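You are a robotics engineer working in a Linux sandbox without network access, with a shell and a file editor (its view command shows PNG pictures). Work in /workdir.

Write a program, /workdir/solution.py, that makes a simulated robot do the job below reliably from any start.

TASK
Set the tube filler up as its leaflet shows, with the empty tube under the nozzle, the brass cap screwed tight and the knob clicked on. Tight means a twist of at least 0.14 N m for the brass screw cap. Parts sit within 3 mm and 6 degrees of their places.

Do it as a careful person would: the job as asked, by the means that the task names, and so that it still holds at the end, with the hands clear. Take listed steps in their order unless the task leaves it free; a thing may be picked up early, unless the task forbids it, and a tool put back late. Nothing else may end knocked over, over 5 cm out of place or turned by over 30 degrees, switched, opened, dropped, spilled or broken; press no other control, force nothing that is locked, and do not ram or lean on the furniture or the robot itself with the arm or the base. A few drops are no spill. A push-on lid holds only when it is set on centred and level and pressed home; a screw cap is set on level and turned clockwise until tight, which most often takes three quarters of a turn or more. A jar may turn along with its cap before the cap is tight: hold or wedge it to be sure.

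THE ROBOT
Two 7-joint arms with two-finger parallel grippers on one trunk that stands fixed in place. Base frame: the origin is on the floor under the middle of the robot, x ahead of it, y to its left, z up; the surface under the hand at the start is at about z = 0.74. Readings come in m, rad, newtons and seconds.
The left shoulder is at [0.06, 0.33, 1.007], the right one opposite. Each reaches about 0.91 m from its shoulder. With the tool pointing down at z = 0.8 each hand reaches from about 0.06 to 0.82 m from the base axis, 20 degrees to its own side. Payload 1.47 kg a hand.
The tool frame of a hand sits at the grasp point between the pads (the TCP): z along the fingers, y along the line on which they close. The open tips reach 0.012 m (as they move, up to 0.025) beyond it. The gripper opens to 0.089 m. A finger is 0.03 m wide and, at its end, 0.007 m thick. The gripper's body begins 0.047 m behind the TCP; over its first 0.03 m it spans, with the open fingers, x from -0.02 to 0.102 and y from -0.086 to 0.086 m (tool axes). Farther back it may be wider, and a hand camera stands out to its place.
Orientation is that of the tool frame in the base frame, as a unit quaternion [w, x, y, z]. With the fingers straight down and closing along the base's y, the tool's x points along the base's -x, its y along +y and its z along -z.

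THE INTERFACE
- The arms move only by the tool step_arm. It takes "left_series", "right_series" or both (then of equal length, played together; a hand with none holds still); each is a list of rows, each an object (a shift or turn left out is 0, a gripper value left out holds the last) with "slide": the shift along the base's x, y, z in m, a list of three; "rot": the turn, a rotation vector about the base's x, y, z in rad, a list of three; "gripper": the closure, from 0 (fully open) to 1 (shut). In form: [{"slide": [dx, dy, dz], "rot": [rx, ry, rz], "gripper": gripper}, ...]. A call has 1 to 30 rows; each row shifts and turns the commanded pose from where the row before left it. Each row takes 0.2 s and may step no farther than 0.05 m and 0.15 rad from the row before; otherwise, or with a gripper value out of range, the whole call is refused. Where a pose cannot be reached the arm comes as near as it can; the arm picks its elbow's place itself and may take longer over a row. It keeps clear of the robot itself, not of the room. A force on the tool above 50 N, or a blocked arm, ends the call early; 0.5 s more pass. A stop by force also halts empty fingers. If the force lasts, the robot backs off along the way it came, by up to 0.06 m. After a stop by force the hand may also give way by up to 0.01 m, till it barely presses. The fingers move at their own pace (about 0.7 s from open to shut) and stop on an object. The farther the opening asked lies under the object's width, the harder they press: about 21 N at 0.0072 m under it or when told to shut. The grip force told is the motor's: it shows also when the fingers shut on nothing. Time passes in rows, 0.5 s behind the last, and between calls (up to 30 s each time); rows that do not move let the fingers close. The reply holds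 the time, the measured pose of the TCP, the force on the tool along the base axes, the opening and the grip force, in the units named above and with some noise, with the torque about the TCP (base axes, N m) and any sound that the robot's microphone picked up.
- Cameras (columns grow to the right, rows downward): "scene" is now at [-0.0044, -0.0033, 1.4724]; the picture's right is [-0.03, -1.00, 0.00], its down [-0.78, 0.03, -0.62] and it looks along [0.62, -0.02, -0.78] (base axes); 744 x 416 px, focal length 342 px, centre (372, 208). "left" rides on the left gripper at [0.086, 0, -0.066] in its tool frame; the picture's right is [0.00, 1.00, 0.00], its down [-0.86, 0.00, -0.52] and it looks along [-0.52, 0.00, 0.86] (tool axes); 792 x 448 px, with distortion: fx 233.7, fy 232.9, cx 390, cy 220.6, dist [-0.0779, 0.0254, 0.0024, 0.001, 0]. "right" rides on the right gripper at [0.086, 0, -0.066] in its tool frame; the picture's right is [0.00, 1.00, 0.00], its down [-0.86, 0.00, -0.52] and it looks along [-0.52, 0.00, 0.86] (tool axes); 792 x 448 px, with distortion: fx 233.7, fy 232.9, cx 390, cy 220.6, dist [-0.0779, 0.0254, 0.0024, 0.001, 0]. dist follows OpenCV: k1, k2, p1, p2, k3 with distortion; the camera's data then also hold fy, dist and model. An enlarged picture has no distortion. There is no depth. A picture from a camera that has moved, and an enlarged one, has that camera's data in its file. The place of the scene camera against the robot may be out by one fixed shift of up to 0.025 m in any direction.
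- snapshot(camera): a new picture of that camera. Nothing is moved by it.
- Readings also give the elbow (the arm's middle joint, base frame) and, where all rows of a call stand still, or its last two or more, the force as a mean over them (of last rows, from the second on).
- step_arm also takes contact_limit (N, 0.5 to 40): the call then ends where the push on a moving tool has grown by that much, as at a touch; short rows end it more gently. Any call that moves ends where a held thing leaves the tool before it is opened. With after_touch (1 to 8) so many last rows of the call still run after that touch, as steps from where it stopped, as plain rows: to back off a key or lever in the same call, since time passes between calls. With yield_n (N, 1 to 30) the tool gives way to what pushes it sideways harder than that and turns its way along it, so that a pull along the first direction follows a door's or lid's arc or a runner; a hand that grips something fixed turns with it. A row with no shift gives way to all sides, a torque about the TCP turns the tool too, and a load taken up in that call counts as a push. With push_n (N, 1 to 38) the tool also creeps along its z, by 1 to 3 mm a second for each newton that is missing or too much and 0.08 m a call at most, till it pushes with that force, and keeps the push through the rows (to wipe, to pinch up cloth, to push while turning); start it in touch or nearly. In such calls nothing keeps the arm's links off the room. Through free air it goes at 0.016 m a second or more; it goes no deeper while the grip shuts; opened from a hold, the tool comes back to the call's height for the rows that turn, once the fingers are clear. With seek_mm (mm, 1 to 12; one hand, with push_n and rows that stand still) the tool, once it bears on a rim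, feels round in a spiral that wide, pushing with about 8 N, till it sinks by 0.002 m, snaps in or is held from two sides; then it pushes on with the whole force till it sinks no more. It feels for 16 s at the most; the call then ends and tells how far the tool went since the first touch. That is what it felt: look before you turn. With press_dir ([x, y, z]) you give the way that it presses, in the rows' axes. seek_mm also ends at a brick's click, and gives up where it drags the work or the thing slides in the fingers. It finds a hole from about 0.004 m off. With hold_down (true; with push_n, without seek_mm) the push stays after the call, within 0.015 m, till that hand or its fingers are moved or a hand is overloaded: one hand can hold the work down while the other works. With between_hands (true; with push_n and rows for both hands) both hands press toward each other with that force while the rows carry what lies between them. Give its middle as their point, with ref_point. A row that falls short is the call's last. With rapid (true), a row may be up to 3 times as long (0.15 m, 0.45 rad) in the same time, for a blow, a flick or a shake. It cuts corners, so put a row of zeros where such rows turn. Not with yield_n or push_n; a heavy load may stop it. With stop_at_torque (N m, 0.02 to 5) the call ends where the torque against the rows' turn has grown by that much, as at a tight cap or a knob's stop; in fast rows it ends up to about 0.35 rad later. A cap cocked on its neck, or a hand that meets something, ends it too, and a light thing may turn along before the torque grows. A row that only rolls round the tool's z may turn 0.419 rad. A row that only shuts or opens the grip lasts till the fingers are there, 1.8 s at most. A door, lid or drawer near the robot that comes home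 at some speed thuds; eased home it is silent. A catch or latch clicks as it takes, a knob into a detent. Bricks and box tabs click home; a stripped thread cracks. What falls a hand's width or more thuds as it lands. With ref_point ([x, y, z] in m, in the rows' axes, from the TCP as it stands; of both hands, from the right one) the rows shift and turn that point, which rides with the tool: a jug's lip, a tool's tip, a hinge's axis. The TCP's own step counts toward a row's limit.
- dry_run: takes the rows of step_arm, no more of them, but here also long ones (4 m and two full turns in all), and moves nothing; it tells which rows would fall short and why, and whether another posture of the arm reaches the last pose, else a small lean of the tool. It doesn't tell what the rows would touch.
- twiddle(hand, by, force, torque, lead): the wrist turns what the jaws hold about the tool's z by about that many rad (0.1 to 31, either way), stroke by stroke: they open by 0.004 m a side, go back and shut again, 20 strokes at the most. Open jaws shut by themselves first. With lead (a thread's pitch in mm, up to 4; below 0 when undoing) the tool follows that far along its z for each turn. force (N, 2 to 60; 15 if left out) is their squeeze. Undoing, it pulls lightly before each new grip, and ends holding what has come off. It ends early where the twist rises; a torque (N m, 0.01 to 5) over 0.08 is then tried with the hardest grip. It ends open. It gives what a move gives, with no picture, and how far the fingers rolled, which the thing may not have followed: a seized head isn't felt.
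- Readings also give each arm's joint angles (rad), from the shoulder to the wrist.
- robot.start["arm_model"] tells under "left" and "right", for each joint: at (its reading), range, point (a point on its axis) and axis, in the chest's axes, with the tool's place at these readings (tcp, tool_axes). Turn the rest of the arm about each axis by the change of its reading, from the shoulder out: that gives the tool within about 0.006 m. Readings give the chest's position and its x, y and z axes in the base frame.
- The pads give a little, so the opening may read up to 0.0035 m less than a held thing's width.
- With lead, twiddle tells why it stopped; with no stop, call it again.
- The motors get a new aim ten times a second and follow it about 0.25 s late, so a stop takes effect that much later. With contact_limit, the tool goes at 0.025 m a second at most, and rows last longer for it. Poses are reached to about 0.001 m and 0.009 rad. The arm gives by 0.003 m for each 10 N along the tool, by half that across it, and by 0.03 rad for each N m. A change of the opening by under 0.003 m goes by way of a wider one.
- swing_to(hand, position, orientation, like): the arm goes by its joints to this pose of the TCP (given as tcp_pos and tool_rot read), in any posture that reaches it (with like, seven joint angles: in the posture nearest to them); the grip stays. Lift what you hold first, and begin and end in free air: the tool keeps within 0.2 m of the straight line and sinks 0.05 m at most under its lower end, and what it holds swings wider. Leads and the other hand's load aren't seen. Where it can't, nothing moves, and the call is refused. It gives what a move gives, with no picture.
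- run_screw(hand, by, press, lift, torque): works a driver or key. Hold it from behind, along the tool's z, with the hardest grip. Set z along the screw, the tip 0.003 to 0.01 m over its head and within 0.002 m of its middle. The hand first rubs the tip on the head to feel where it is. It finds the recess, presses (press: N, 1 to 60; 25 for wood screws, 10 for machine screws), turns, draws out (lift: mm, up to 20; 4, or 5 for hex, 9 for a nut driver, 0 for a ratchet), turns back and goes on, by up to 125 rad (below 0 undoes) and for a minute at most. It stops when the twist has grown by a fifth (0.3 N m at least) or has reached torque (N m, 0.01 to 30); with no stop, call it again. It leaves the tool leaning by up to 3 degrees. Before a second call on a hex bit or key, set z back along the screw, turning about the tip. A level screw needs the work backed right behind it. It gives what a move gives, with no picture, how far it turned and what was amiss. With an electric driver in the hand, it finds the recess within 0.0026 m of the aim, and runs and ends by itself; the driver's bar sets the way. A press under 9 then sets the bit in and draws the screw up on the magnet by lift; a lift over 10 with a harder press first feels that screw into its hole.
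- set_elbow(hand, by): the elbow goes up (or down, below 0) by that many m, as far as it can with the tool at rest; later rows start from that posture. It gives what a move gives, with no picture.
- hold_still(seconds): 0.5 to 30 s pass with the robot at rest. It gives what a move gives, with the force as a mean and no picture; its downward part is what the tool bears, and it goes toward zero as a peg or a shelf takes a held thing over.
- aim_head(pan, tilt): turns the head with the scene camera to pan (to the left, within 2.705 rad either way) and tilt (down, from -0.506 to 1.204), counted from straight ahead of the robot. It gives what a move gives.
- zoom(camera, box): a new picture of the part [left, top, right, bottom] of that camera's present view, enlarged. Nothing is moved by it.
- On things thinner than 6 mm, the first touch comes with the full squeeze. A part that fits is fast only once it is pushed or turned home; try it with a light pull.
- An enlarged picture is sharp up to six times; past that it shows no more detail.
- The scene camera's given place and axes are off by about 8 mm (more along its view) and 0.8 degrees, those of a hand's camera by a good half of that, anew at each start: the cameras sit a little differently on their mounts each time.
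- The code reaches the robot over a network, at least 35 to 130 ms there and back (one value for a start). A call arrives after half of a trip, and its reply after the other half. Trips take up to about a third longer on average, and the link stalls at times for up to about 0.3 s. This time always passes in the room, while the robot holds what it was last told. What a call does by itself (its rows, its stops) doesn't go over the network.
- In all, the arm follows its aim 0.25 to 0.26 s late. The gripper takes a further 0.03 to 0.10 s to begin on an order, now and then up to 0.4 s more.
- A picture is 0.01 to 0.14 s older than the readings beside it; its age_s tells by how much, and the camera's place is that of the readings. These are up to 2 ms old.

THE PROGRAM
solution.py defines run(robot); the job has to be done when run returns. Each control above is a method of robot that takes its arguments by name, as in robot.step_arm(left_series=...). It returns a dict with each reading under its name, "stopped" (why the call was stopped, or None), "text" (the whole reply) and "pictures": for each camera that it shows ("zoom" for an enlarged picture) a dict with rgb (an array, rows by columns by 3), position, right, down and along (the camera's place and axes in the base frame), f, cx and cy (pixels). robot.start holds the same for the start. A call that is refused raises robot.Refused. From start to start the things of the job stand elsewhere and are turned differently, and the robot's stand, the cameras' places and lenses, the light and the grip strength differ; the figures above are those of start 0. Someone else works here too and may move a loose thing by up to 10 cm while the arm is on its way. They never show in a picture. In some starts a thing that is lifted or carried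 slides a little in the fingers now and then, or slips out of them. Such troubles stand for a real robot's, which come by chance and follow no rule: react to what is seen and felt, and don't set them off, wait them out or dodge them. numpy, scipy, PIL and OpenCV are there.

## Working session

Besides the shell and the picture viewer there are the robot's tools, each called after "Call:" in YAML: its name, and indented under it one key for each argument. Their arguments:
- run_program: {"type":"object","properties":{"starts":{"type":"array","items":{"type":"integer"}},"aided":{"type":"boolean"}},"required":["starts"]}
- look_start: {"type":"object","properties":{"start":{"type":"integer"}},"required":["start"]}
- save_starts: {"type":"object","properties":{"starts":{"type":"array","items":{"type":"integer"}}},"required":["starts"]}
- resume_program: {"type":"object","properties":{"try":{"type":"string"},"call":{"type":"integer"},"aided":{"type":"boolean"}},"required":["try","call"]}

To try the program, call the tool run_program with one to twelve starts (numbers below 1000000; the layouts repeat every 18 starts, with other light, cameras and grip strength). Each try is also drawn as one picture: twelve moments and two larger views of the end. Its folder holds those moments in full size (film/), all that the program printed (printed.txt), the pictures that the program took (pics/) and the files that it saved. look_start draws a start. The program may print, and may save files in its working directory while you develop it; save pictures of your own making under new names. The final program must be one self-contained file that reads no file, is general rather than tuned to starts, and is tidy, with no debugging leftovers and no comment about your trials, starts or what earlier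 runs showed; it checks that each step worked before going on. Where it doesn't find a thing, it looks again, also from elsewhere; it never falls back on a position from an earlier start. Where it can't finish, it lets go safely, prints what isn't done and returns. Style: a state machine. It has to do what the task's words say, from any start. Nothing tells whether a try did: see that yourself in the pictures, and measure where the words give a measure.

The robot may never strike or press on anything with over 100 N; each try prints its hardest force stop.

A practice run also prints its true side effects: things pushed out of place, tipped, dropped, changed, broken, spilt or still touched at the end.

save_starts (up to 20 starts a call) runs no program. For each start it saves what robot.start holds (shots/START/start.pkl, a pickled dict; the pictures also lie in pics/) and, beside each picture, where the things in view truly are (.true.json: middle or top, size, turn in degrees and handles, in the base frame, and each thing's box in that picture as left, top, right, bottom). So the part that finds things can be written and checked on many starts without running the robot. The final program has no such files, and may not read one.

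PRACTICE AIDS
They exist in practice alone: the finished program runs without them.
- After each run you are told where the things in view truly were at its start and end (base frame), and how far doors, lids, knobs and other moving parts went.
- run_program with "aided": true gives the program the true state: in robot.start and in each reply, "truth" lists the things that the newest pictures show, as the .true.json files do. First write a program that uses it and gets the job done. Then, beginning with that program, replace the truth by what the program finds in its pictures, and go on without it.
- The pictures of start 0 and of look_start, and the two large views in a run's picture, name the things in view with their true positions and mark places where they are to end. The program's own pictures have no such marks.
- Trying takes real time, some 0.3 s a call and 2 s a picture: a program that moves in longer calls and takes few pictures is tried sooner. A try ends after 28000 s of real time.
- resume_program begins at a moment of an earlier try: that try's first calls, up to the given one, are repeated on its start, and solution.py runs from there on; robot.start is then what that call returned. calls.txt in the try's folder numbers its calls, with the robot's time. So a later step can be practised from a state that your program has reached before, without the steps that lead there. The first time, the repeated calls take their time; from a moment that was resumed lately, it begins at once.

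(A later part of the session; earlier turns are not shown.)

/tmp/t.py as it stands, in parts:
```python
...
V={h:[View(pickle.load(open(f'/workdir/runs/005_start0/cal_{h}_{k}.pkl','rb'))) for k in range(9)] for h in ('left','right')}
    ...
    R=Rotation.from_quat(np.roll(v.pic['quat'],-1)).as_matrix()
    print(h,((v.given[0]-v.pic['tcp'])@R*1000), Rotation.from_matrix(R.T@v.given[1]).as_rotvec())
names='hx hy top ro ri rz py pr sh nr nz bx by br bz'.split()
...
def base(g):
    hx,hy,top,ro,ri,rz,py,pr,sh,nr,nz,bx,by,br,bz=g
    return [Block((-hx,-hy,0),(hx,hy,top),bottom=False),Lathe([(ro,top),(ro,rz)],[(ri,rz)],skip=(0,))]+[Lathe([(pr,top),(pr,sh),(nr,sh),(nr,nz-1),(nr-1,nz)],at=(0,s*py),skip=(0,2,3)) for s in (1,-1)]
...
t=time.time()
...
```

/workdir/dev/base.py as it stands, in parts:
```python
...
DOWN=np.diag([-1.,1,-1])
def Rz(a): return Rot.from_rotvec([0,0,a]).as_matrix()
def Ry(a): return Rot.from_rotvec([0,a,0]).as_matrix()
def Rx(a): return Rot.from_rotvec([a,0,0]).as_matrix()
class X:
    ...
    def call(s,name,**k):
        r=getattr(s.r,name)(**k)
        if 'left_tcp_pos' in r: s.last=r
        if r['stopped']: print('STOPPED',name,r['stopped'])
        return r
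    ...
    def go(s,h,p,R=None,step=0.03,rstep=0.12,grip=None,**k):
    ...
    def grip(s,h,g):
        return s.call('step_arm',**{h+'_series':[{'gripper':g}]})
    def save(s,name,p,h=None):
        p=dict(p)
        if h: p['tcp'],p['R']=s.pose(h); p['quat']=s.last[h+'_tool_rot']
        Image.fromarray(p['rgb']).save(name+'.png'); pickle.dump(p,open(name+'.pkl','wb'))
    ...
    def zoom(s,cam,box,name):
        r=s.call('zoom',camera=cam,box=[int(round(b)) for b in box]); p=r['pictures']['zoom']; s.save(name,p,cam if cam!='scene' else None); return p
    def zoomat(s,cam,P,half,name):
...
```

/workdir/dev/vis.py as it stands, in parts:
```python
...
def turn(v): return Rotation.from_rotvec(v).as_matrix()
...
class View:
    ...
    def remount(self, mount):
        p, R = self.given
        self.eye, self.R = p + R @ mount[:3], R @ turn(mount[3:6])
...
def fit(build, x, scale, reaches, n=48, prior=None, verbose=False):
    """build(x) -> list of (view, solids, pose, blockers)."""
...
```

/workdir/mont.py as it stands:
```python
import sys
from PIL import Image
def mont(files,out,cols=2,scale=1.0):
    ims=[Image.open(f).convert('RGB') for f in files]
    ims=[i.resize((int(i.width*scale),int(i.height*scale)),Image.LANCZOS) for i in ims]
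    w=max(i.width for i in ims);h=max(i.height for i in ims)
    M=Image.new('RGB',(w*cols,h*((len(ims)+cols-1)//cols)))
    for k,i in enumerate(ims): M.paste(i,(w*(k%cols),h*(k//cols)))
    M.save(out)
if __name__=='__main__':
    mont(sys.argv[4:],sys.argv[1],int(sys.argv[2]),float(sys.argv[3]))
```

View /tmp/a.png

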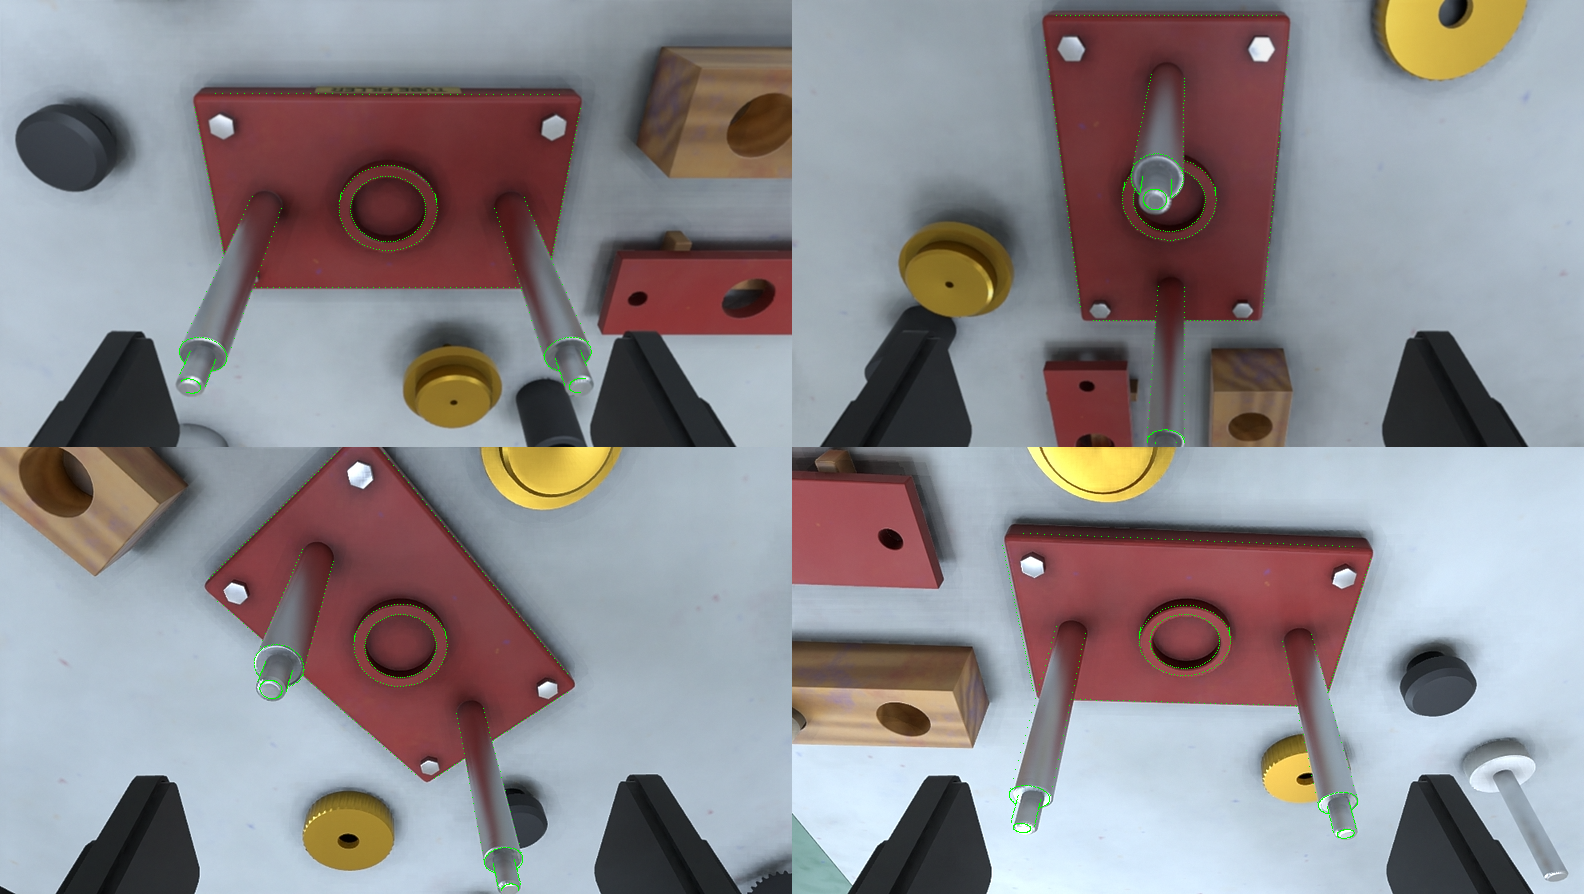

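```bash
cd /workdir; cat > /tmp/t2.py <<'E'
exec(open('/tmp/t.py').read().split("x=np.r_[0.534")[0])
x=np.load('/workdir/dev/cal0.npy')
g=np.array([49.8,79.8,11.7,21.7,16.7,20,55,7,108,4,120,38,69,5,16.])
S=base(g)
for i,h in enumerate(V):
  for k,v in enumerate(V[h]):
    v.remount(x[3+6*i:9+6*i])
    b=lambda y:[(v,S,(y[:3],turn(y[3:6])),[(fing,(v.pic['tcp'],v.pic['R']))])]
    y,q,sd=fit(b,[x[0],x[1],.74,0,0,0],[.01]*3+[.03]*3,[6,4,3,2,2,1.5])
    y2,q2,sd=fit(lambda y:b(np.r_[y,0,0,0]),[x[0],x[1],.74],[.01]*3,[6,4,3,2,2,1.5])
    print(h,k,y*1000,q.round(2),y2*1000,q2.round(2))
# intrinsics
for i,h in enumerate(V):
    def b(y):
        out=[]
        for v in V[h]:
            v.remount(y[3:9]); v.f=np.array([v.pic['f']]*2)*(1+y[9]+np.array([0,y[12]])); v.c=np.array([v.pic['cx'],v.pic['cy']])-0.5+y[10:12]
            out.append((v,S,(np.array([y[0],y[1],.74+y[13]]),turn([0,0,y[2]])),[(fing,(v.pic['tcp'],v.pic['R']))]))
        return out
    y,q,sd=fit(b,np.r_[x[:3],x[3+6*i:9+6*i],0,0,0,0,0],[.01,.01,.05]+[.005]*3+[.01]*3+[.02,10,10,.01,.005],[4,3,3,2,2,1.5],verbose=False)
    print(h,y[:9]*1000,y[9:]*[100,1,1,100,1000],q)
E
python3 /tmp/t2.py
```

```text
left [ 85.966   0.372 -66.572] [-0.428 -0.427  1.529]
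left [ 85.773  -0.275 -66.742] [-0.426 -0.428  1.528]
left [ 86.421  -0.38  -66.311] [-0.425 -0.428  1.529]
left [ 87.257  -0.355 -66.482] [-0.425 -0.424  1.528]
left [ 85.859   0.072 -66.298] [-0.427 -0.428  1.527]
right [ 87.   -0.5 -67.5] [-0.427 -0.427  1.528]
right [ 86.24   -0.542 -67.326] [-0.427 -0.426  1.529]
right [ 86.     -0.769 -67.027] [-0.426 -0.425  1.53 ]
right [ 85.89    0.364 -67.237] [-0.424 -0.426  1.528]
right [ 86.635  -0.498 -67.44 ] [-0.427 -0.427  1.529]
left 0 [534.853  50.555 740.203   0.045  -4.12    1.142] 0.77 [534.706  50.551 740.212] 0.78
left 1 [534.667  50.618 740.097   0.829  -0.25    0.593] 0.86 [534.661  50.571 740.057] 0.85
left 2 [534.699  50.399 740.583  -0.648   0.069   0.536] 0.82 [534.681  50.426 740.641] 0.83
left 3 [534.543  50.303 740.548  -1.51    0.301   2.002] 0.78 [534.626  50.393 740.466] 0.78
left 4 [534.972  50.197 740.218  -1.184  -3.569   0.973] 0.78 [534.801  50.2   740.398] 0.77
left 5 [535.097  50.351 740.253  -1.388  -3.558   0.696] 0.82 [534.977  50.374 740.26 ] 0.81
left 6 [535.381  50.422 740.023   0.58   -4.604   0.742] 0.85 [535.18   50.405 739.933] 0.79
left 7 [534.846  50.589 740.041   0.118  -2.464   0.197] 0.78 [534.809  50.583 740.12 ] 0.78
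left 8 [535.01   50.517 740.045   0.188  -4.383   1.602] 0.83 [534.78   50.511 740.095] 0.79
right 0 [533.571  50.377 739.681   2.937  -2.691   2.9  ] 0.76 [533.374  50.311 739.646] 0.77
right 1 [533.096  50.562 739.681   2.711  -2.278   1.758] 0.89 [532.956  50.379 739.606] 0.82
right 2 [533.571  50.408 740.367   3.757   1.139   2.417] 0.79 [533.637  50.299 740.381] 0.78
right 3 [533.852  50.46  740.205   1.375   4.081  -1.562] 0.72 [533.922  50.405 740.074] 0.73
right 4 [533.602  50.387 739.749   0.447  -2.579   4.16 ] 0.82 [533.535  50.478 739.902] 0.74
right 5 [534.697  50.347 739.717  -0.64   -3.267   3.044] 0.89 [534.589  50.475 739.947] 0.86
right 6 [534.001  49.601 739.426  -2.109  -2.056   5.892] 0.9 [533.849  49.631 739.362] 0.85
right 7 [533.315  49.665 739.244  -1.114  -0.043   4.734] 0.82 [533.337  49.695 739.252] 0.83
right 8 [533.834  50.744 740.537   4.525   2.508   4.078] 0.79 [533.989  50.561 740.405] 0.8
left [534.87   50.533   1.313   1.309   1.464   1.968   1.721   8.103  -1.928] [-0.202  0.057 -0.759  0.216  0.469] 0.7847046945986875
right [533.719  49.972  -0.333  -1.671   1.629  -2.469   3.495  11.939  -0.201] [-0.271 -0.593  0.471  0.251  1.316] 0.7859154929577464
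```

```bash
cd /workdir; cat > /tmp/t2.py <<'E'
exec(open('/tmp/t.py').read().split("x=np.r_[0.534")[0].replace("    print(h,((","    (h,(("))
x=np.load('/workdir/dev/cal0.npy')
g=np.array([49.8,79.8,11.7,21.7,16.7,20,55,7,108,4,120,38,69,5,16.])
S=base(g)
from scipy.optimize import least_squares
C=np.array([[0,1,0],[-0.8545,0,-0.5195],[-0.5195,0,0.8545]]).T
for i,h in enumerate(V):
  obs=[]
  for k,v in enumerate(V[h]):
    v.remount(x[3+6*i:9+6*i])
    b=lambda y:[(v,S,(y[:3],turn(y[3:6])),[(fing,(v.pic['tcp'],v.pic['R']))])]
    y,q,sd=fit(b,[x[0],x[1],.74,0,0,0],[.01]*3+[.03]*3,[6,4,3,2,2,1.5],n=96)
    obs.append((v,(y[:3]-v.eye)@v.R,v.R.T@turn(y[3:6])))
  for mode in ('cam','tcp'):
    def res(z):
        r=[]
        for v,p,R in obs:
            c,A=v.given
            if mode=='tcp': c=v.pic['tcp']+A@C.T@[0.086,0,-0.066]
            e=c+A@z[:3]; B=A@turn(z[3:6])
            r.append(np.r_[(e+B@(p+R@[0,0,.04])-z[6:9]-[0,0,.04])*1000,Rotation.from_matrix(B@R@turn([0,0,z[9]]).T).as_rotvec()*100])
        return np.ravel(r)
    s=least_squares(res,np.r_[np.zeros(6),.534,.05,.74,0])
    print(h,mode,s.x*1000,'rms',s.fun.std()); print(s.fun.reshape(-1,6).T.round(2))
  print('diff world',np.array([v.given[0]-v.pic['tcp']-v.given[1]@C.T@[0.086,0,-0.066] for v,_,_ in obs]).T*1000)
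E
python3 /tmp/t2.py
```

```text
left cam [  1.344   1.344   1.708  -0.103   7.811  -1.107 534.868  50.511 740.499   0.811] rms 0.16360922377679707
[[-0.04  0.03 -0.03 -0.25  0.1   0.04  0.2  -0.2   0.15]
 [-0.03  0.02 -0.03 -0.02 -0.11  0.03 -0.05  0.12  0.05]
 [-0.04 -0.17  0.35  0.36 -0.02  0.05 -0.2  -0.15 -0.18]
 [ 0.13  0.15  0.03 -0.11 -0.08 -0.16 -0.02 -0.08  0.12]
 [-0.46 -0.08  0.02  0.12 -0.28 -0.26 -0.39 -0.21 -0.47]
 [ 0.07 -0.08 -0.02  0.08 -0.01 -0.04 -0.02 -0.05  0.07]]
left tcp [  1.371   0.505   1.725  -0.076   7.906  -1.267 534.099  50.207 739.708   0.995] rms 0.15832513875932042
[[ 0.04 -0.03 -0.16  0.02  0.09 -0.19  0.12 -0.05  0.17]
 [-0.07  0.02 -0.04 -0.01  0.04 -0.16  0.06  0.16  0.01]
 [-0.21 -0.14  0.06  0.23  0.38 -0.09  0.05 -0.19 -0.09]
 [ 0.13  0.15  0.02 -0.11 -0.08 -0.16 -0.02 -0.08  0.11]
 [-0.46 -0.08  0.02  0.12 -0.28 -0.27 -0.4  -0.22 -0.47]
 [ 0.07 -0.08 -0.02  0.08 -0.01 -0.04 -0.02 -0.05  0.07]]
diff world [[-0.018  0.003  0.364  0.445  0.607  1.444  1.562  1.188  0.067]
 [ 0.4    0.365 -0.156 -0.418 -0.558 -0.06   0.118  0.194  0.114]
 [ 0.503  0.586  0.627  0.472 -0.039  0.48   0.089  0.217  0.247]]
right cam [ -2.028   0.995  -3.05    1.185  14.555  -1.226 533.764  50.071 741.859   0.508] rms 0.2608662457105087
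[[-0.08  0.16 -0.17 -0.03 -0.09  0.43 -0.1  -0.31  0.18]
 [-0.04  0.04 -0.17  0.07  0.1   0.28 -0.17 -0.06 -0.05]
 [-0.27 -0.34  0.54  0.36  0.09 -0.14 -0.4  -0.59  0.74]
 [ 0.05  0.02  0.27  0.15 -0.02  0.05 -0.05 -0.01  0.27]
 [-0.47 -0.23  0.23  0.59 -0.08 -0.2  -0.2   0.    0.31]
 [-0.05 -0.06 -0.07 -0.48  0.11 -0.    0.33  0.15  0.07]]
right tcp [ -2.077   0.291  -3.049   1.022  14.384  -0.964 534.112  50.368 740.422   0.202] rms 0.2342028746398844
[[ 0.08 -0.01 -0.33  0.06 -0.01  0.11 -0.02 -0.06  0.2 ]
 [ 0.03  0.01 -0.02 -0.08  0.15  0.04 -0.11 -0.01 -0.01]
 [-0.57 -0.36  0.48  0.21  0.32 -0.04 -0.22 -0.37  0.56]
 [ 0.04  0.01  0.26  0.14 -0.04  0.04 -0.05 -0.01  0.26]
 [-0.49 -0.25  0.22  0.59 -0.08 -0.19 -0.18  0.02  0.3 ]
 [-0.05 -0.06 -0.07 -0.48  0.11 -0.    0.33  0.15  0.07]]
diff world [[-1.075 -0.823 -0.645 -0.521 -0.594  0.286  0.147 -0.11  -0.912]
 [-0.452 -0.366 -0.102  0.42   0.219  0.423 -0.253 -0.237 -0.21 ]
 [ 1.398  1.333  1.151  1.242  0.9    0.986  0.912  0.764  1.282]]
```

```bash
cd /workdir; cat > /tmp/t2.py <<'E'
exec(open('/tmp/t.py').read().split("x=np.r_[0.534")[0].replace("    print(h,((","    (h,(("))
x=np.load('/workdir/dev/cal0.npy')
g=np.array([49.8,79.8,11.7,21.7,16.7,20,55,7,108,4,120,38,69,5,16.])
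S=base(g)
C=Rotation.from_matrix(np.array([[0,1,0],[-0.8545,0,-0.5195],[-0.5195,0,0.8545]]).T).as_matrix()
for i,h in enumerate(V):
  G=[v.given for v in V[h]]
  print(np.array([Rotation.from_matrix(v.given[1]@C.T@v.pic['R'].T).as_rotvec()*1000 for v in V[h]]).T.round(1))
  for mode in ('cam','tcp','both'):
    for v,(c,A) in zip(V[h],G):
        if mode=='tcp': c=v.pic['tcp']+A@C.T@[0.086,0,-0.066]
        if mode=='both': c=v.pic['tcp']+v.pic['R']@[0.086,0,-0.066]; A=v.pic['R']@C
        v.given=(c,A)
    def b(y):
        out=[]
        for v in V[h]:
            v.remount(y[3:9])
            out.append((v,S,(np.array([y[0],y[1],.74+y[9]]),turn([0,0,y[2]])),[(fing,(v.pic['tcp'],v.pic['R']))]))
        return out
    y,q,sd=fit(b,np.r_[x[:3],x[3+6*i:9+6*i],0],[.01,.01,.05]+[.005]*3+[.01]*3+[.005],[6,5,4,3,3,2,2,1.5,1.5],verbose=False)
    fit(b,y,[.01,.01,.05]+[.005]*3+[.01]*3+[.005],[1.5],verbose=True)
    print(h,mode,y*1000,q)
E
python3 /tmp/t2.py
```

```text
[[ 1.3 -0.7 -1.7 -1.7 -2.3 -1.7 -1.1  0.9 -0.9]
 [ 0.8  2.2  0.2 -1.6 -1.9 -4.2 -4.5 -3.8  0.2]
 [-0.7 -0.8 -0.3 -0.1 -0.4 -0.1  1.2 -1.7  0.7]]
1.5 3966 inl 0.787 med 0.413
left cam [534.855  50.52    1.027   1.38    1.362   1.726   0.095   7.693  -1.45    0.42 ] 0.7869389813414019
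1.5 3985 inl 0.778 med 0.429
left tcp [534.044  50.218   0.608   1.538   0.468   1.795   0.011   7.385  -0.929  -0.484] 0.7769134253450439
1.5 3988 inl 0.776 med 0.448
left both [533.814  50.197   1.098   1.635   0.438   2.105   2.028   6.832  -1.641  -0.762] 0.7763289869608826
[[ 0.3  0.3  1.7  3.3  3.1  2.4  2.2  0.   1.1]
 [ 1.2  1.4  1.1 -0.6 -0.7 -4.3 -3.7 -4.7  1.5]
 [ 0.3 -1.4 -0.2 -1.4 -1.5 -0.4  0.4  0.1 -0.9]]
1.5 3909 inl 0.786 med 0.403
right cam [533.716  49.991   0.479  -1.753   1.608  -2.904   4.283  13.344  -0.995   1.317] 0.7876151484135108
1.5 3941 inl 0.816 med 0.37
right tcp [534.045  50.292   1.246  -1.889   0.578  -2.964   2.445  13.525  -1.105   0.031] 0.8165440243592996
1.5 3937 inl 0.817 med 0.383
right both [533.835  50.255   1.471  -1.954   0.861  -3.003   5.21   13.54   -1.014   0.084] 0.8155956311912624
```

```bash
cd /workdir; cat > dev/e3.py <<'E'
def run(robot):
    x=X(robot)
    x.go('left',[0.30,0.45,1.05])
    h='right'
    x.go(h,[0.36,-0.30,0.80],DOWN)
    for gap in (0.089,0.07,0.056,0.046,0.032,0.01):
        x.grip(h,1-gap/0.089)
        x.go(h,[0.36,-0.30,0.77],DOWN)
        r=x.call('step_arm',right_series=[{'slide':[0,0,-0.001]}]*25,contact_limit=2); x.show(h,'touch')
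    print(r['text'])
    x.grip(h,0); x.go(h,[0.36,-0.30,0.92],DOWN)
    def show(h,name,xy,ztip,w,yaw=0):
        sg=1 if h=='left' else -1
        R=Rz(yaw)@DOWN
        x.go(h,[*xy,0.92],R,grip=1-min(0.089,w+0.02)/0.089); x.go(h,[*xy,ztip+0.03],R);x.go(h,[*xy,ztip+0.023],R); x.show(h,name)
        x.grip(h,1-(w-0.002)/0.089); x.show(h,'g2')
        x.grip(h,1-(w-0.005)/0.089); x.show(h,'g5')
        x.grip(h,1-(w-0.009)/0.089); x.show(h,'g9')
        x.go(h,[*xy,0.95],R); x.show(h,'up')
        x.zoom(h,[225,200,555,387],name+'_held')
        P=np.array([0.36,0.0,1.17])
        x.go(h,[0.40,0.08*sg,1.08],DOWN)
        R1=Ry(0.67+np.pi/2 if h=='left' else 0.67-np.pi/2)@Rx(-sg*np.pi/2)@DOWN
        R1=Ry(0.67)@Rx(-sg*np.pi/2)@DOWN
        x.go(h,P+[0,0.03*sg,0],R1); x.show(h,'side')
        x.zoomat('scene',P,0.05,name+'_side')
        R2=Ry(0.67)@Rz(-sg*0.5)@Rx(-sg*np.pi/2)@DOWN
        x.go(h,P+[0,0.03*sg,0],R2); x.show(h,'under')
        x.zoomat('scene',P,0.05,name+'_under')
        x.go(h,[0.40,0.08*sg,1.08],DOWN)
        x.go(h,[*xy,0.92],R);x.go(h,[*xy,ztip+0.03],R);x.go(h,[*xy,ztip+0.023],R); x.show(h,'back')
        x.grip(h,1-min(0.089,w+0.02)/0.089); x.go(h,[*xy,0.92],R)
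    show('right','knob',[0.506,-0.084],0.753,0.036)
    show('right','cap',[0.42,-0.032],0.744,0.056)
    show('right','piston',[0.428,-0.157],0.805,0.010)
    show('right','barrel',[0.725,-0.079],0.785,0.046)
    x.go('right',[0.30,-0.45,1.05],DOWN)
    show('left','socket',[0.676,0.144],0.77,0.032,1.0)
    show('left','tube',[0.489,0.252],0.81,0.02)
    show('left','nozzle',[0.636,0.084],0.765,0.052)
E
cat dev/base.py dev/e3.py > solution.py
```

```text
(no output)
```

Call:
run_program:
  starts: [0]

```text
start 0: the program ran to its end; ended at 239 s after 156 calls; force stops 0; side effects: tf barrel is still touched; picture: runs/006_start0/film.png
truly, at the start (base frame, m): tube socket middle [0.676, 0.144, 0.761], turned -179.0 degrees; empty paint tube middle [0.489, 0.252, 0.785], turned -90.0 degrees; yoke middle [0.584, 0.228, 0.756], turned -90.0 degrees; brass nozzle middle [0.636, 0.084, 0.76], turned 84.0 degrees; steel barrel middle [0.725, -0.079, 0.771], turned 121.0 degrees; piston middle [0.428, -0.157, 0.781], turned 27.0 degrees; brass screw cap middle [0.42, -0.032, 0.747], turned 75.0 degrees; palm knob middle [0.506, -0.084, 0.752], turned -19.0 degrees; brass-gear roll middle [0.527, -0.33, 0.774], turned -90.0 degrees; two-gear roll middle [0.599, -0.325, 0.774], turned -90.0 degrees
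truly, at the end (base frame, m): tube socket middle [0.687, 0.172, 0.761], turned -157.0 degrees; empty paint tube middle [0.432, 0.26, 0.766], turned -143.0 degrees; yoke middle [0.584, 0.228, 0.756], turned -90.0 degrees; brass nozzle middle [0.636, 0.085, 0.76], turned 84.0 degrees; steel barrel middle [0.149, -0.255, 0.763], turned -55.0 degrees; piston middle [0.428, -0.157, 0.781], turned 27.0 degrees; brass screw cap middle [0.419, 0.049, 0.747], turned 68.0 degrees; palm knob middle [0.507, -0.084, 0.752], turned -19.0 degrees; leaflet middle [0.88, 0.001, 0.873], turned -91.0 degrees; two-gear roll middle [0.599, -0.325, 0.774], turned -90.0 degrees; black-gear roll middle [0.671, -0.322, 0.774], turned -90.0 degrees
.0 q [1.92, -0.785, -1.644, 2.278, -0.948, 1.047, -2.295]
up left 189.2 [0.4892, 0.2521, 0.9503] [-0.002, -0.002, 1.0, 0.002] F [0.4, -0.1, 0.3] T [-0.04, 0.02, 0.06] gap 0.0197 20.4 q [1.775, -0.733, -1.332, 2.136, -0.74, 1.307, -2.381]
side left 195.4 [0.3583, 0.0296, 1.1693] [-0.231, -0.231, 0.67, -0.667] F [-3.4, 0.5, -3.4] T [0.15, 0.02, -0.13] gap 0.0197 20.7 q [1.806, -1.456, -1.096, 2.698, -0.054, 0.183, -1.934]
tube_side at 360.5677254091284 136.62845502315875 36.86541412896783
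under left 197.2 [0.362, 0.03, 1.1708] [0.391, 0.066, -0.587, 0.706] F [0.1, -0.8, -0.5] T [0.01, 0.02, 0.0] gap 0.0197 21.1 q [2.058, -1.854, -1.278, 2.466, -0.003, 0.585, -2.257]
tube_under at 360.5677254091284 136.62845502315875 36.86541412896783
back left 205.3 [0.4877, 0.2507, 0.8328] [-0.002, -0.001, 1.0, 0.003] F [-4.4, 0.4, 11.5] T [0.04, 0.07, -0.01] gap 0.0187 20.4 q [1.927, -0.92, -1.602, 2.258, -1.054, 1.162, -2.218]
nozzle left 214.4 [0.6356, 0.0839, 0.7875] [-0.002, 0.003, 1.0, 0.0] F [0.7, -0.4, -0.1] T [-0.03, 0.02, -0.03] gap 0.072 0.0 q [2.805, -1.155, -1.983, 1.442, -1.079, 1.257, -2.21]
g2 left 215.3 [0.6357, 0.0839, 0.7875] [-0.001, 0.003, 1.0, 0.0] F [-0.6, -0.5, -0.1] T [0.0, -0.02, 0.02] gap 0.0517 3.7 q [2.805, -1.155, -1.983, 1.442, -1.079, 1.257, -2.21]
g5 left 216.3 [0.6357, 0.0839, 0.7876] [-0.001, 0.003, 1.0, 0.0] F [0.3, -0.4, -0.6] T [0.02, 0.05, 0.0] gap 0.0517 12.8 q [2.805, -1.155, -1.983, 1.442, -1.079, 1.257, -2.21]
g9 left 217.5 [0.6357, 0.0839, 0.7876] [-0.001, 0.003, 1.0, 0.0] F [0.2, -0.2, 0.5] T [0.0, -0.02, -0.01] gap 0.0517 20.2 q [2.805, -1.155, -1.983, 1.442, -1.079, 1.257, -2.21]
up left 219.5 [0.6362, 0.0827, 0.9513] [-0.001, -0.002, 1.0, 0.0] F [-0.1, 0.3, -1.3] T [0.04, -0.04, 0.02] gap 0.0517 21.0 q [2.836, -0.962, -1.85, 1.251, -0.908, 1.538, -2.293]
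side left 225.6 [0.3607, 0.0301, 1.1684] [0.23, 0.234, -0.667, 0.669] F [0.2, 0.3, -2.8] T [0.01, 0.01, 0.01] gap 0.0517 20.6 q [1.852, -1.543, -1.175, 2.684, -0.433, 0.201, -1.658]
nozzle_side at 360.5677254091284 136.62845502315875 36.86541412896783
under left 227.3 [0.3605, 0.0308, 1.1692] [0.391, 0.058, -0.589, 0.705] F [-0.6, -1.2, -1.7] T [0.01, 0.01, -0.01] gap 0.0517 20.7 q [2.089, -1.953, -1.276, 2.457, -0.183, 0.613, -2.133]
nozzle_under at 360.5677254091284 136.62845502315875 36.86541412896783
back left 236.4 [0.636, 0.0849, 0.7879] [0.0, 0.001, 1.0, 0.001] F [0.7, 0.4, -2.5] T [0.0, 0.03, 0.01] gap 0.0517 21.1 q [2.806, -1.143, -1.995, 1.447, -1.066, 1.246, -2.21]
```

```bash
cd /workdir/runs/006_start0; grep -v '_side at\|_under at' printed.txt | grep 'gap.*q \|STOP' | sed 's/ q \[.*//; s/ T \[[^]]*\]//' | head -64; grep -A3 -B3 -i 'touch\|contact' printed.txt | grep -v '^touch' | cut -c1-250| sort -u| head -12;  python3 ../../mont.py /tmp/a.png 4 0.55 {knob,cap,piston,barrel,socket,tube,nozzle}_{side,under}.png;  python3 ../../mont.py /tmp/b.png 4 0.45 *_held.png
```

```text
STOPPED step_arm stopped in row 20 (right hand): the force on the tool changed by as much as was asked; the commanded pose now lies on the row's line, as far along as the tool got
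touch right 11.3 [0.36, -0.3004, 0.7521] [0.0, 0.0, 1.0, 0.0] F [0.1, 0.3, 0.8] gap 0.0885 0.1
STOPPED step_arm stopped in row 1 (right hand): the held thing left the tool; the commanded pose is now the measured one
STOPPED step_arm stopped in row 7 (right hand): the force on the tool changed by as much as was asked; the commanded pose now lies on the row's line, as far along as the tool got
touch right 15.6 [0.3577, -0.3002, 0.7588] [0.001, -0.001, 1.0, 0.0] F [0.2, -0.3, 0.7] gap 0.0701 0.2
STOPPED step_arm stopped in row 1 (right hand): the held thing left the tool; the commanded pose is now the measured one
STOPPED step_arm stopped in row 6 (right hand): the force on the tool changed by as much as was asked; the commanded pose now lies on the row's line, as far along as the tool got
touch right 19.4 [0.358, -0.2999, 0.762] [0.001, -0.001, 1.0, 0.0] F [0.3, -0.5, 1.0] gap 0.0558 0.2
STOPPED step_arm stopped in row 7 (right hand): the force on the tool changed by as much as was asked; the commanded pose now lies on the row's line, as far along as the tool got
touch right 23.1 [0.3594, -0.2999, 0.7633] [0.001, -0.001, 1.0, 0.0] F [0.4, -0.5, -0.3] gap 0.046 0.4
STOPPED step_arm stopped in row 6 (right hand): the force on the tool changed by as much as was asked; the commanded pose now lies on the row's line, as far along as the tool got
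touch right 26.6 [0.3596, -0.3001, 0.7648] [0.001, -0.001, 1.0, 0.0] F [-0.4, 0.4, -0.8] gap 0.0321 0.0
STOPPED step_arm stopped in row 7 (right hand): the force on the tool changed by as much as was asked; the commanded pose now lies on the row's line, as far along as the tool got
touch right 30.4 [0.3602, -0.3, 0.7651] [0.001, -0.001, 1.0, 0.0] F [0.2, -0.1, 0.7] gap 0.0101 0.1
knob right 38.1 [0.5057, -0.0836, 0.7758] [0.003, 0.0, 1.0, 0.002] F [-0.4, 0.6, 0.1] gap 0.056 0.0
g2 right 39.2 [0.5053, -0.0837, 0.7759] [0.003, 0.0, 1.0, 0.002] F [-0.4, -0.6, 0.3] gap 0.0359 3.4
g5 right 40.0 [0.5053, -0.0837, 0.7759] [0.003, 0.0, 1.0, 0.002] F [-0.3, -0.3, -0.8] gap 0.0359 11.8
g9 right 41.1 [0.5053, -0.0837, 0.7759] [0.003, 0.0, 1.0, 0.002] F [0.7, -0.3, -0.5] gap 0.0359 20.0
up right 42.9 [0.5059, -0.0856, 0.9504] [-0.001, 0.0, 1.0, -0.001] F [-0.9, -0.1, -0.3] gap 0.0359 20.5
side right 48.4 [0.36, -0.0298, 1.1715] [-0.233, 0.232, 0.668, 0.668] F [-0.6, 0.6, -0.7] gap 0.0359 20.3
under right 50.1 [0.3604, -0.0297, 1.1692] [-0.391, 0.061, 0.588, 0.705] F [-0.3, -0.1, -0.2] gap 0.0359 19.7
back right 59.2 [0.5057, -0.0838, 0.776] [0.001, 0.003, 1.0, -0.001] F [-0.1, 0.5, 1.6] gap 0.0359 20.4
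cap right 65.3 [0.4198, -0.0322, 0.7667] [0.0, -0.001, 1.0, 0.002] F [-0.2, -0.4, -1.0] gap 0.0755 0.0
g2 right 66.3 [0.4198, -0.0324, 0.7666] [0.0, -0.001, 1.0, 0.002] F [-0.2, -0.2, 0.3] gap 0.0533 0.0
g5 right 67.5 [0.4197, -0.0324, 0.7666] [0.0, -0.001, 1.0, 0.002] F [0.4, 0.1, 0.1] gap 0.0507 0.0
g9 right 68.8 [0.4197, -0.0324, 0.7666] [0.0, -0.001, 1.0, 0.002] F [-0.4, 0.7, 0.4] gap 0.0468 0.0
up right 71.5 [0.4199, -0.0315, 0.9486] [0.0, -0.001, 1.0, -0.001] F [0.8, -0.6, 0.1] gap 0.0468 0.0
side right 77.0 [0.3595, -0.0294, 1.1713] [-0.232, 0.232, 0.667, 0.669] F [-0.6, 0.2, 0.0] gap 0.0468 0.0
under right 78.8 [0.3598, -0.0294, 1.1697] [-0.392, 0.059, 0.59, 0.704] F [0.3, -0.3, -0.4] gap 0.0468 0.1
back right 87.7 [0.4197, -0.0316, 0.7669] [-0.001, 0.003, 1.0, 0.0] F [0.7, -0.6, -0.3] gap 0.0468 0.1
piston right 94.3 [0.4275, -0.157, 0.8277] [-0.001, 0.0, 1.0, -0.001] F [-0.4, -0.2, -0.7] gap 0.0293 0.1
g2 right 95.9 [0.4273, -0.1569, 0.8276] [-0.001, 0.0, 1.0, 0.0] F [0.6, -0.2, -0.2] gap 0.0124 9.1
g5 right 101.5 [0.4273, -0.1569, 0.8276] [-0.001, 0.0, 1.0, 0.0] F [0.4, -1.2, -0.5] gap 0.0124 9.6
g9 right 102.4 [0.4273, -0.1569, 0.8275] [-0.001, 0.0, 1.0, 0.0] F [-0.3, -0.2, 0.2] gap 0.0124 20.5
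up right 104.0 [0.4276, -0.1572, 0.949] [0.001, 0.001, 1.0, 0.0] F [0.2, 0.2, -0.5] gap 0.0124 20.9
side right 109.4 [0.359, -0.0296, 1.1699] [-0.232, 0.231, 0.668, 0.669] F [0.5, -0.5, -1.0] gap 0.0124 20.9
under right 111.2 [0.36, -0.03, 1.1698] [-0.389, 0.059, 0.59, 0.705] F [0.4, -0.1, -1.0] gap 0.0124 20.9
back right 119.5 [0.4279, -0.1568, 0.8276] [0.001, 0.002, 1.0, -0.002] F [0.1, 0.7, -0.6] gap 0.0124 21.1
barrel right 129.3 [0.7247, -0.0793, 0.807] [0.0, 0.0, 1.0, 0.001] F [-0.4, -0.4, 0.0] gap 0.0662 0.1
g2 right 130.3 [0.7245, -0.0792, 0.8065] [-0.001, 0.0, 1.0, 0.0] F [-0.3, 0.3, 0.0] gap 0.046 3.5
g5 right 131.2 [0.7245, -0.0793, 0.8065] [-0.001, 0.0, 1.0, 0.0] F [-0.5, 0.4, 0.3] gap 0.046 12.3
g9 right 132.5 [0.7245, -0.0793, 0.8065] [-0.001, 0.0, 1.0, 0.0] F [0.2, 0.0, -0.2] gap 0.046 21.1
up right 133.8 [0.7227, -0.0791, 0.9041] [0.0, -0.001, 1.0, 0.001] F [-0.4, 0.6, -2.1] gap 0.046 20.3
side right 140.9 [0.3606, -0.029, 1.1695] [-0.233, 0.234, 0.67, 0.665] F [-0.2, -0.2, -2.4] gap 0.046 21.0
under right 142.8 [0.3609, -0.03, 1.1704] [-0.392, 0.057, 0.588, 0.706] F [-0.4, 0.4, -1.7] gap 0.046 21.2
back right 147.0 [0.3733, -0.0447, 1.141] [-0.291, 0.044, 0.794, 0.531] F [-0.2, 1.0, -2.0] gap 0.046 20.6
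socket left 155.5 [0.6764, 0.1445, 0.7931] [-0.001, -0.482, 0.876, -0.002] F [-0.2, -0.9, -0.1] gap 0.0522 0.1
g2 left 156.6 [0.6759, 0.1443, 0.7927] [-0.001, -0.482, 0.876, -0.002] F [-0.1, 0.3, 0.1] gap 0.0319 2.8
g5 left 157.6 [0.6759, 0.1443, 0.7927] [-0.001, -0.482, 0.876, -0.002] F [-0.8, -0.6, 0.8] gap 0.0319 11.6
g9 left 158.8 [0.6759, 0.1443, 0.7928] [-0.001, -0.482, 0.876, -0.002] F [-0.3, 0.2, 1.0] gap 0.0319 20.7
up left 160.6 [0.6754, 0.1433, 0.9496] [-0.001, -0.477, 0.879, 0.003] F [0.6, -0.1, -1.5] gap 0.0319 20.2
side left 166.9 [0.3546, 0.0282, 1.1681] [-0.237, -0.229, 0.673, -0.662] F [-5.3, 2.6, -5.5] gap 0.0319 20.0
under left 169.2 [0.3592, 0.0279, 1.1681] [0.394, 0.066, -0.592, 0.7] F [-5.9, -0.2, -11.6] gap 0.0327 21.0
back left 178.1 [0.6757, 0.1433, 0.7962] [0.001, -0.479, 0.878, 0.0] F [-0.7, -0.4, 6.2] gap 0.0311 18.9
tube left 185.3 [0.4882, 0.2521, 0.833] [-0.001, -0.002, 1.0, -0.001] F [0.8, -0.7, 0.0] gap 0.0397 0.0
g2 left 186.2 [0.4882, 0.2521, 0.833] [-0.001, 0.003, 1.0, -0.001] F [0.4, -0.4, 0.1] gap 0.0197 3.7
g5 left 187.2 [0.4882, 0.2521, 0.8331] [-0.001, 0.003, 1.0, -0.001] F [-1.5, -0.8, -0.1] gap 0.0197 11.6
g9 left 187.9 [0.4882, 0.2521, 0.8331] [-0.001, 0.003, 1.0, -0.001] F [-0.1, 0.1, 0.5] gap 0.0197 21.0
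up left 189.2 [0.4892, 0.2521, 0.9503] [-0.002, -0.002, 1.0, 0.002] F [0.4, -0.1, 0.3] gap 0.0197 20.4
side left 195.4 [0.3583, 0.0296, 1.1693] [-0.231, -0.231, 0.67, -0.667] F [-3.4, 0.5, -3.4] gap 0.0197 20.7
under left 197.2 [0.362, 0.03, 1.1708] [0.391, 0.066, -0.587, 0.706] F [0.1, -0.8, -0.5] gap 0.0197 21.1
back left 205.3 [0.4877, 0.2507, 0.8328] [-0.002, -0.001, 1.0, 0.003] F [-4.4, 0.4, 11.5] gap 0.0187 20.4
nozzle left 214.4 [0.6356, 0.0839, 0.7875] [-0.002, 0.003, 1.0, 0.0] F [0.7, -0.4, -0.1] gap 0.072 0.0
g2 left 215.3 [0.6357, 0.0839, 0.7875] [-0.001, 0.003, 1.0, 0.0] F [-0.6, -0.5, -0.1] gap 0.0517 3.7
STOPPED step_arm stopped in row 1 (right hand): the held thing left the tool; the commanded pose is now the measured one
STOPPED step_arm stopped in row 20 (right hand): the force on the tool changed by as much as was asked; the commanded pose now lies on the row's line, as far along as the tool got
STOPPED step_arm stopped in row 6 (right hand): the force on the tool changed by as much as was asked; the commanded pose now lies on the row's line, as far along as the tool got
STOPPED step_arm stopped in row 7 (right hand): the force on the tool changed by as much as was asked; the commanded pose now lies on the row's line, as far along as the tool got
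clock: 30.4
left_tcp_pos: [0.3013, 0.4498, 1.0504]
left_tool_rot: [0.001, -0.001, 1.0, 0.0]
```

View /tmp/a.png

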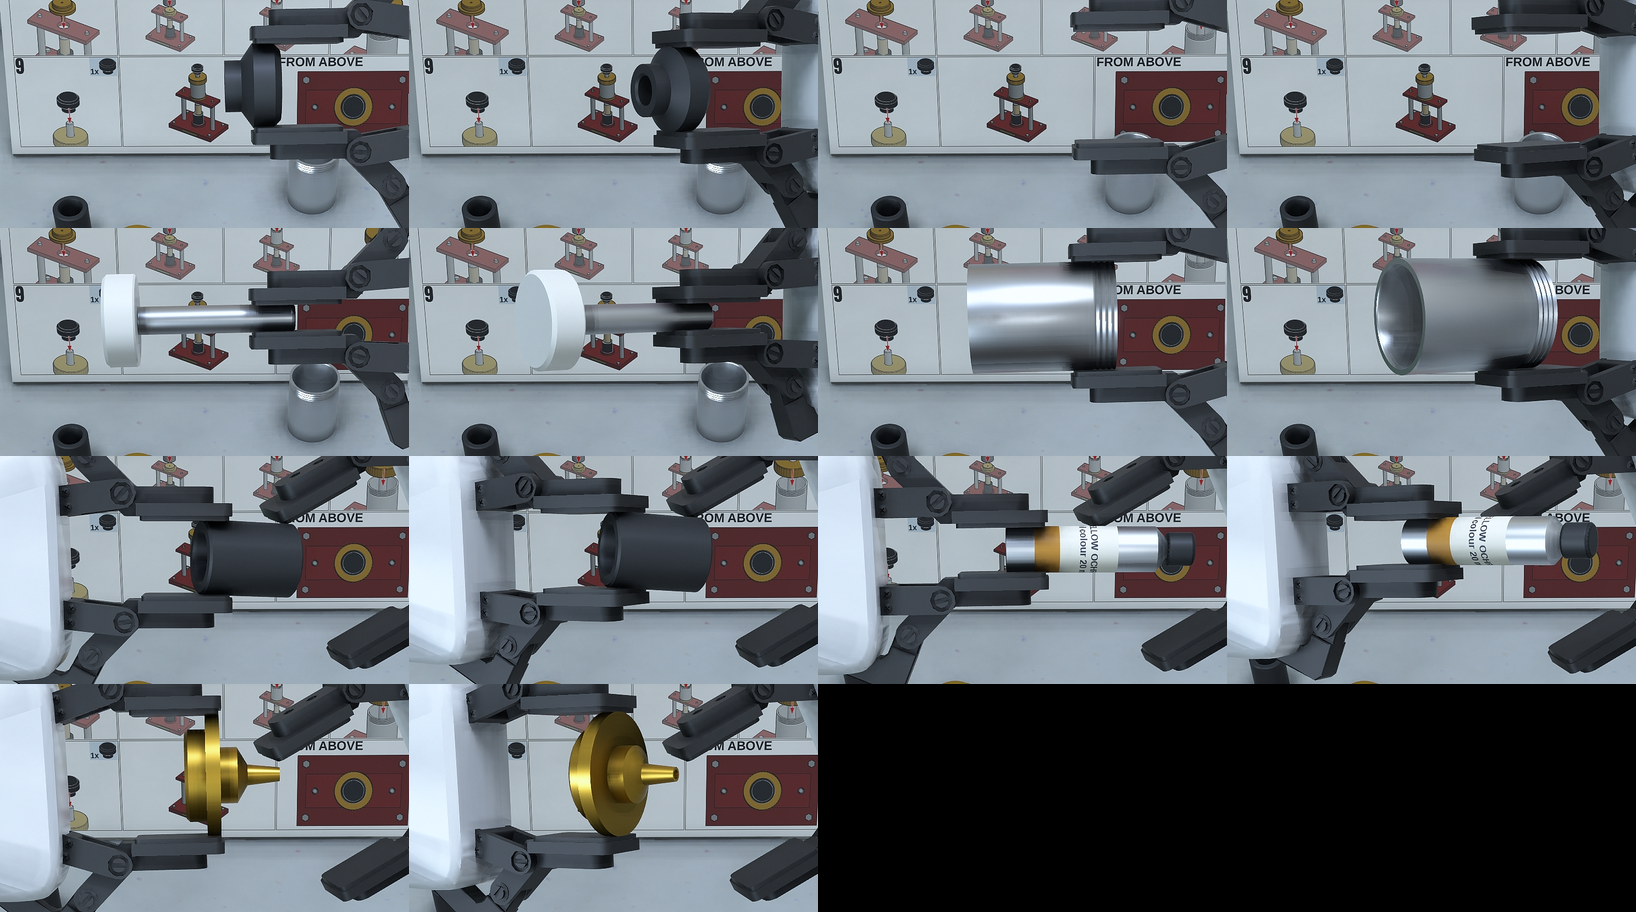

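View /tmp/b.png

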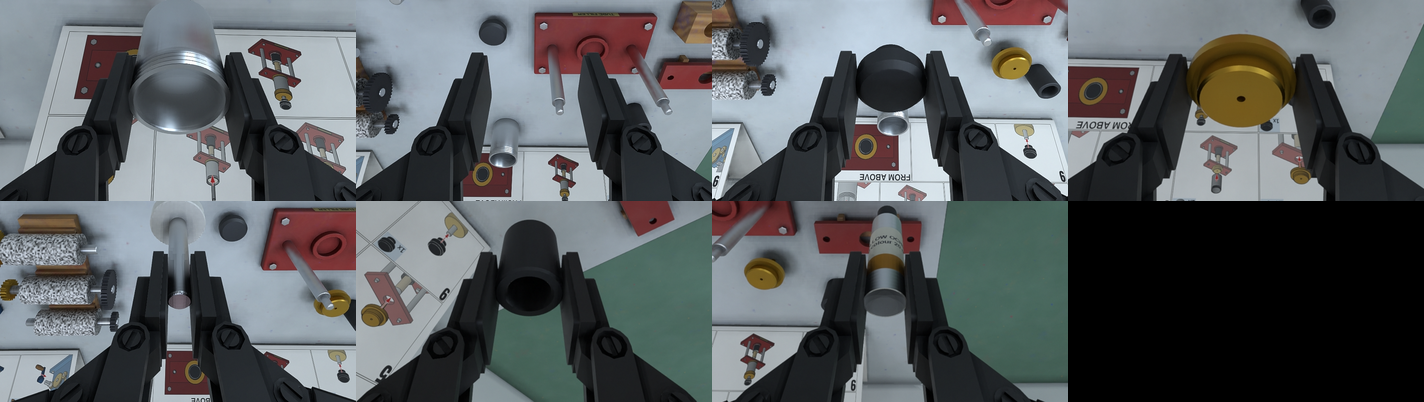

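```bash
cd /workdir/runs/006_start0; grep -A9 '^barrel right' printed.txt | sed 's/ F \[.*q / q /'; grep -A9 '^piston right' printed.txt | sed 's/ F \[.*q / q /' | tail -6;  sed -n '86,100p' calls.txt; cd /workdir; python3 - <<'E'
from PIL import Image
import pickle
ims=[]
for n,box in (('knob_side',(380,50,560,260)),('knob_under',(380,50,560,260)),('piston_side',(170,60,350,270)),('barrel_side',(400,50,580,260)),('barrel_under',(240,40,420,250)),('nozzle_side',(330,40,530,280)),('tube_side',(520,60,700,270)),('socket_side',(350,80,560,280))):
    im=Image.open(f'runs/006_start0/{n}.png').crop(box); ims.append(im.resize((im.width*2,im.height*2),Image.BICUBIC))
    p=pickle.load(open(f'runs/006_start0/{n}.pkl','rb')); print(n,p['f'])
M=Image.new('RGB',(1640,900))
for k,i in enumerate(ims): M.paste(i,(410*(k%4),420*(k//4)))
M.save('/tmp/a.png')
E
```

```text
barrel right 129.3 [0.7247, -0.0793, 0.807] [0.0, 0.0, 1.0, 0.001] q [0.239, 1.124, 0.293, 0.789, -0.276, 1.258, -2.686]
g2 right 130.3 [0.7245, -0.0792, 0.8065] [-0.001, 0.0, 1.0, 0.0] q [0.239, 1.124, 0.293, 0.791, -0.276, 1.258, -2.686]
g5 right 131.2 [0.7245, -0.0793, 0.8065] [-0.001, 0.0, 1.0, 0.0] q [0.239, 1.124, 0.293, 0.791, -0.276, 1.258, -2.686]
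g9 right 132.5 [0.7245, -0.0793, 0.8065] [-0.001, 0.0, 1.0, 0.0] q [0.239, 1.124, 0.293, 0.791, -0.276, 1.258, -2.686]
up right 133.8 [0.7227, -0.0791, 0.9041] [0.0, -0.001, 1.0, 0.001] q [0.307, 1.169, 0.267, 0.412, -0.244, 1.573, -2.73]
side right 140.9 [0.3606, -0.029, 1.1695] [-0.233, 0.234, 0.67, 0.665] q [0.042, -0.538, 0.147, 2.557, 1.705, 1.449, -2.923]
barrel_side at 360.5677254091284 136.62845502315875 36.86541412896783
under right 142.8 [0.3609, -0.03, 1.1704] [-0.392, 0.057, 0.588, 0.706] q [-1.422, -0.557, 1.374, 2.361, 2.012, 2.473, -3.058]
barrel_under at 360.5677254091284 136.62845502315875 36.86541412896783
back right 147.0 [0.3733, -0.0447, 1.141] [-0.291, 0.044, 0.794, 0.531] q [-1.646, -1.066, 1.121, 2.122, 1.943, 2.742, -3.065]
up right 104.0 [0.4276, -0.1572, 0.949] [0.001, 0.001, 1.0, 0.0] q [1.555, -0.389, -1.025, 2.286, -0.374, 1.093, -2.396]
side right 109.4 [0.359, -0.0296, 1.1699] [-0.232, 0.231, 0.668, 0.669] q [1.735, -1.321, -0.979, 2.674, 0.536, 0.22, -2.372]
piston_side at 360.5677254091284 136.62845502315875 36.86541412896783
under right 111.2 [0.36, -0.03, 1.1698] [-0.389, 0.059, 0.59, 0.705] q [1.984, -1.595, -1.278, 2.447, 0.44, 0.653, -2.592]
piston_under at 360.5677254091284 136.62845502315875 36.86541412896783
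back right 119.5 [0.4279, -0.1568, 0.8276] [0.001, 0.002, 1.0, -0.002] q [2.091, -0.41, -1.651, 2.426, -0.607, 0.778, -2.246]
86 133.8 s step_arm
87 133.8 s zoom
88 137.4 s step_arm
89 140.9 s step_arm
90 141.0 s zoom
91 142.8 s step_arm
92 142.9 s zoom
93 144.8 s step_arm
94 145.5 s step_arm
95 146.3 s step_arm
96 147.0 s step_arm
97 148.0 s step_arm
98 148.7 s step_arm
99 149.4 s step_arm
100 153.4 s step_arm
knob_side 1946.4
knob_under 1946.4
piston_side 1946.4
barrel_side 1946.4
barrel_under 1946.4
nozzle_side 1946.4
tube_side 1946.4
socket_side 1946.4
```

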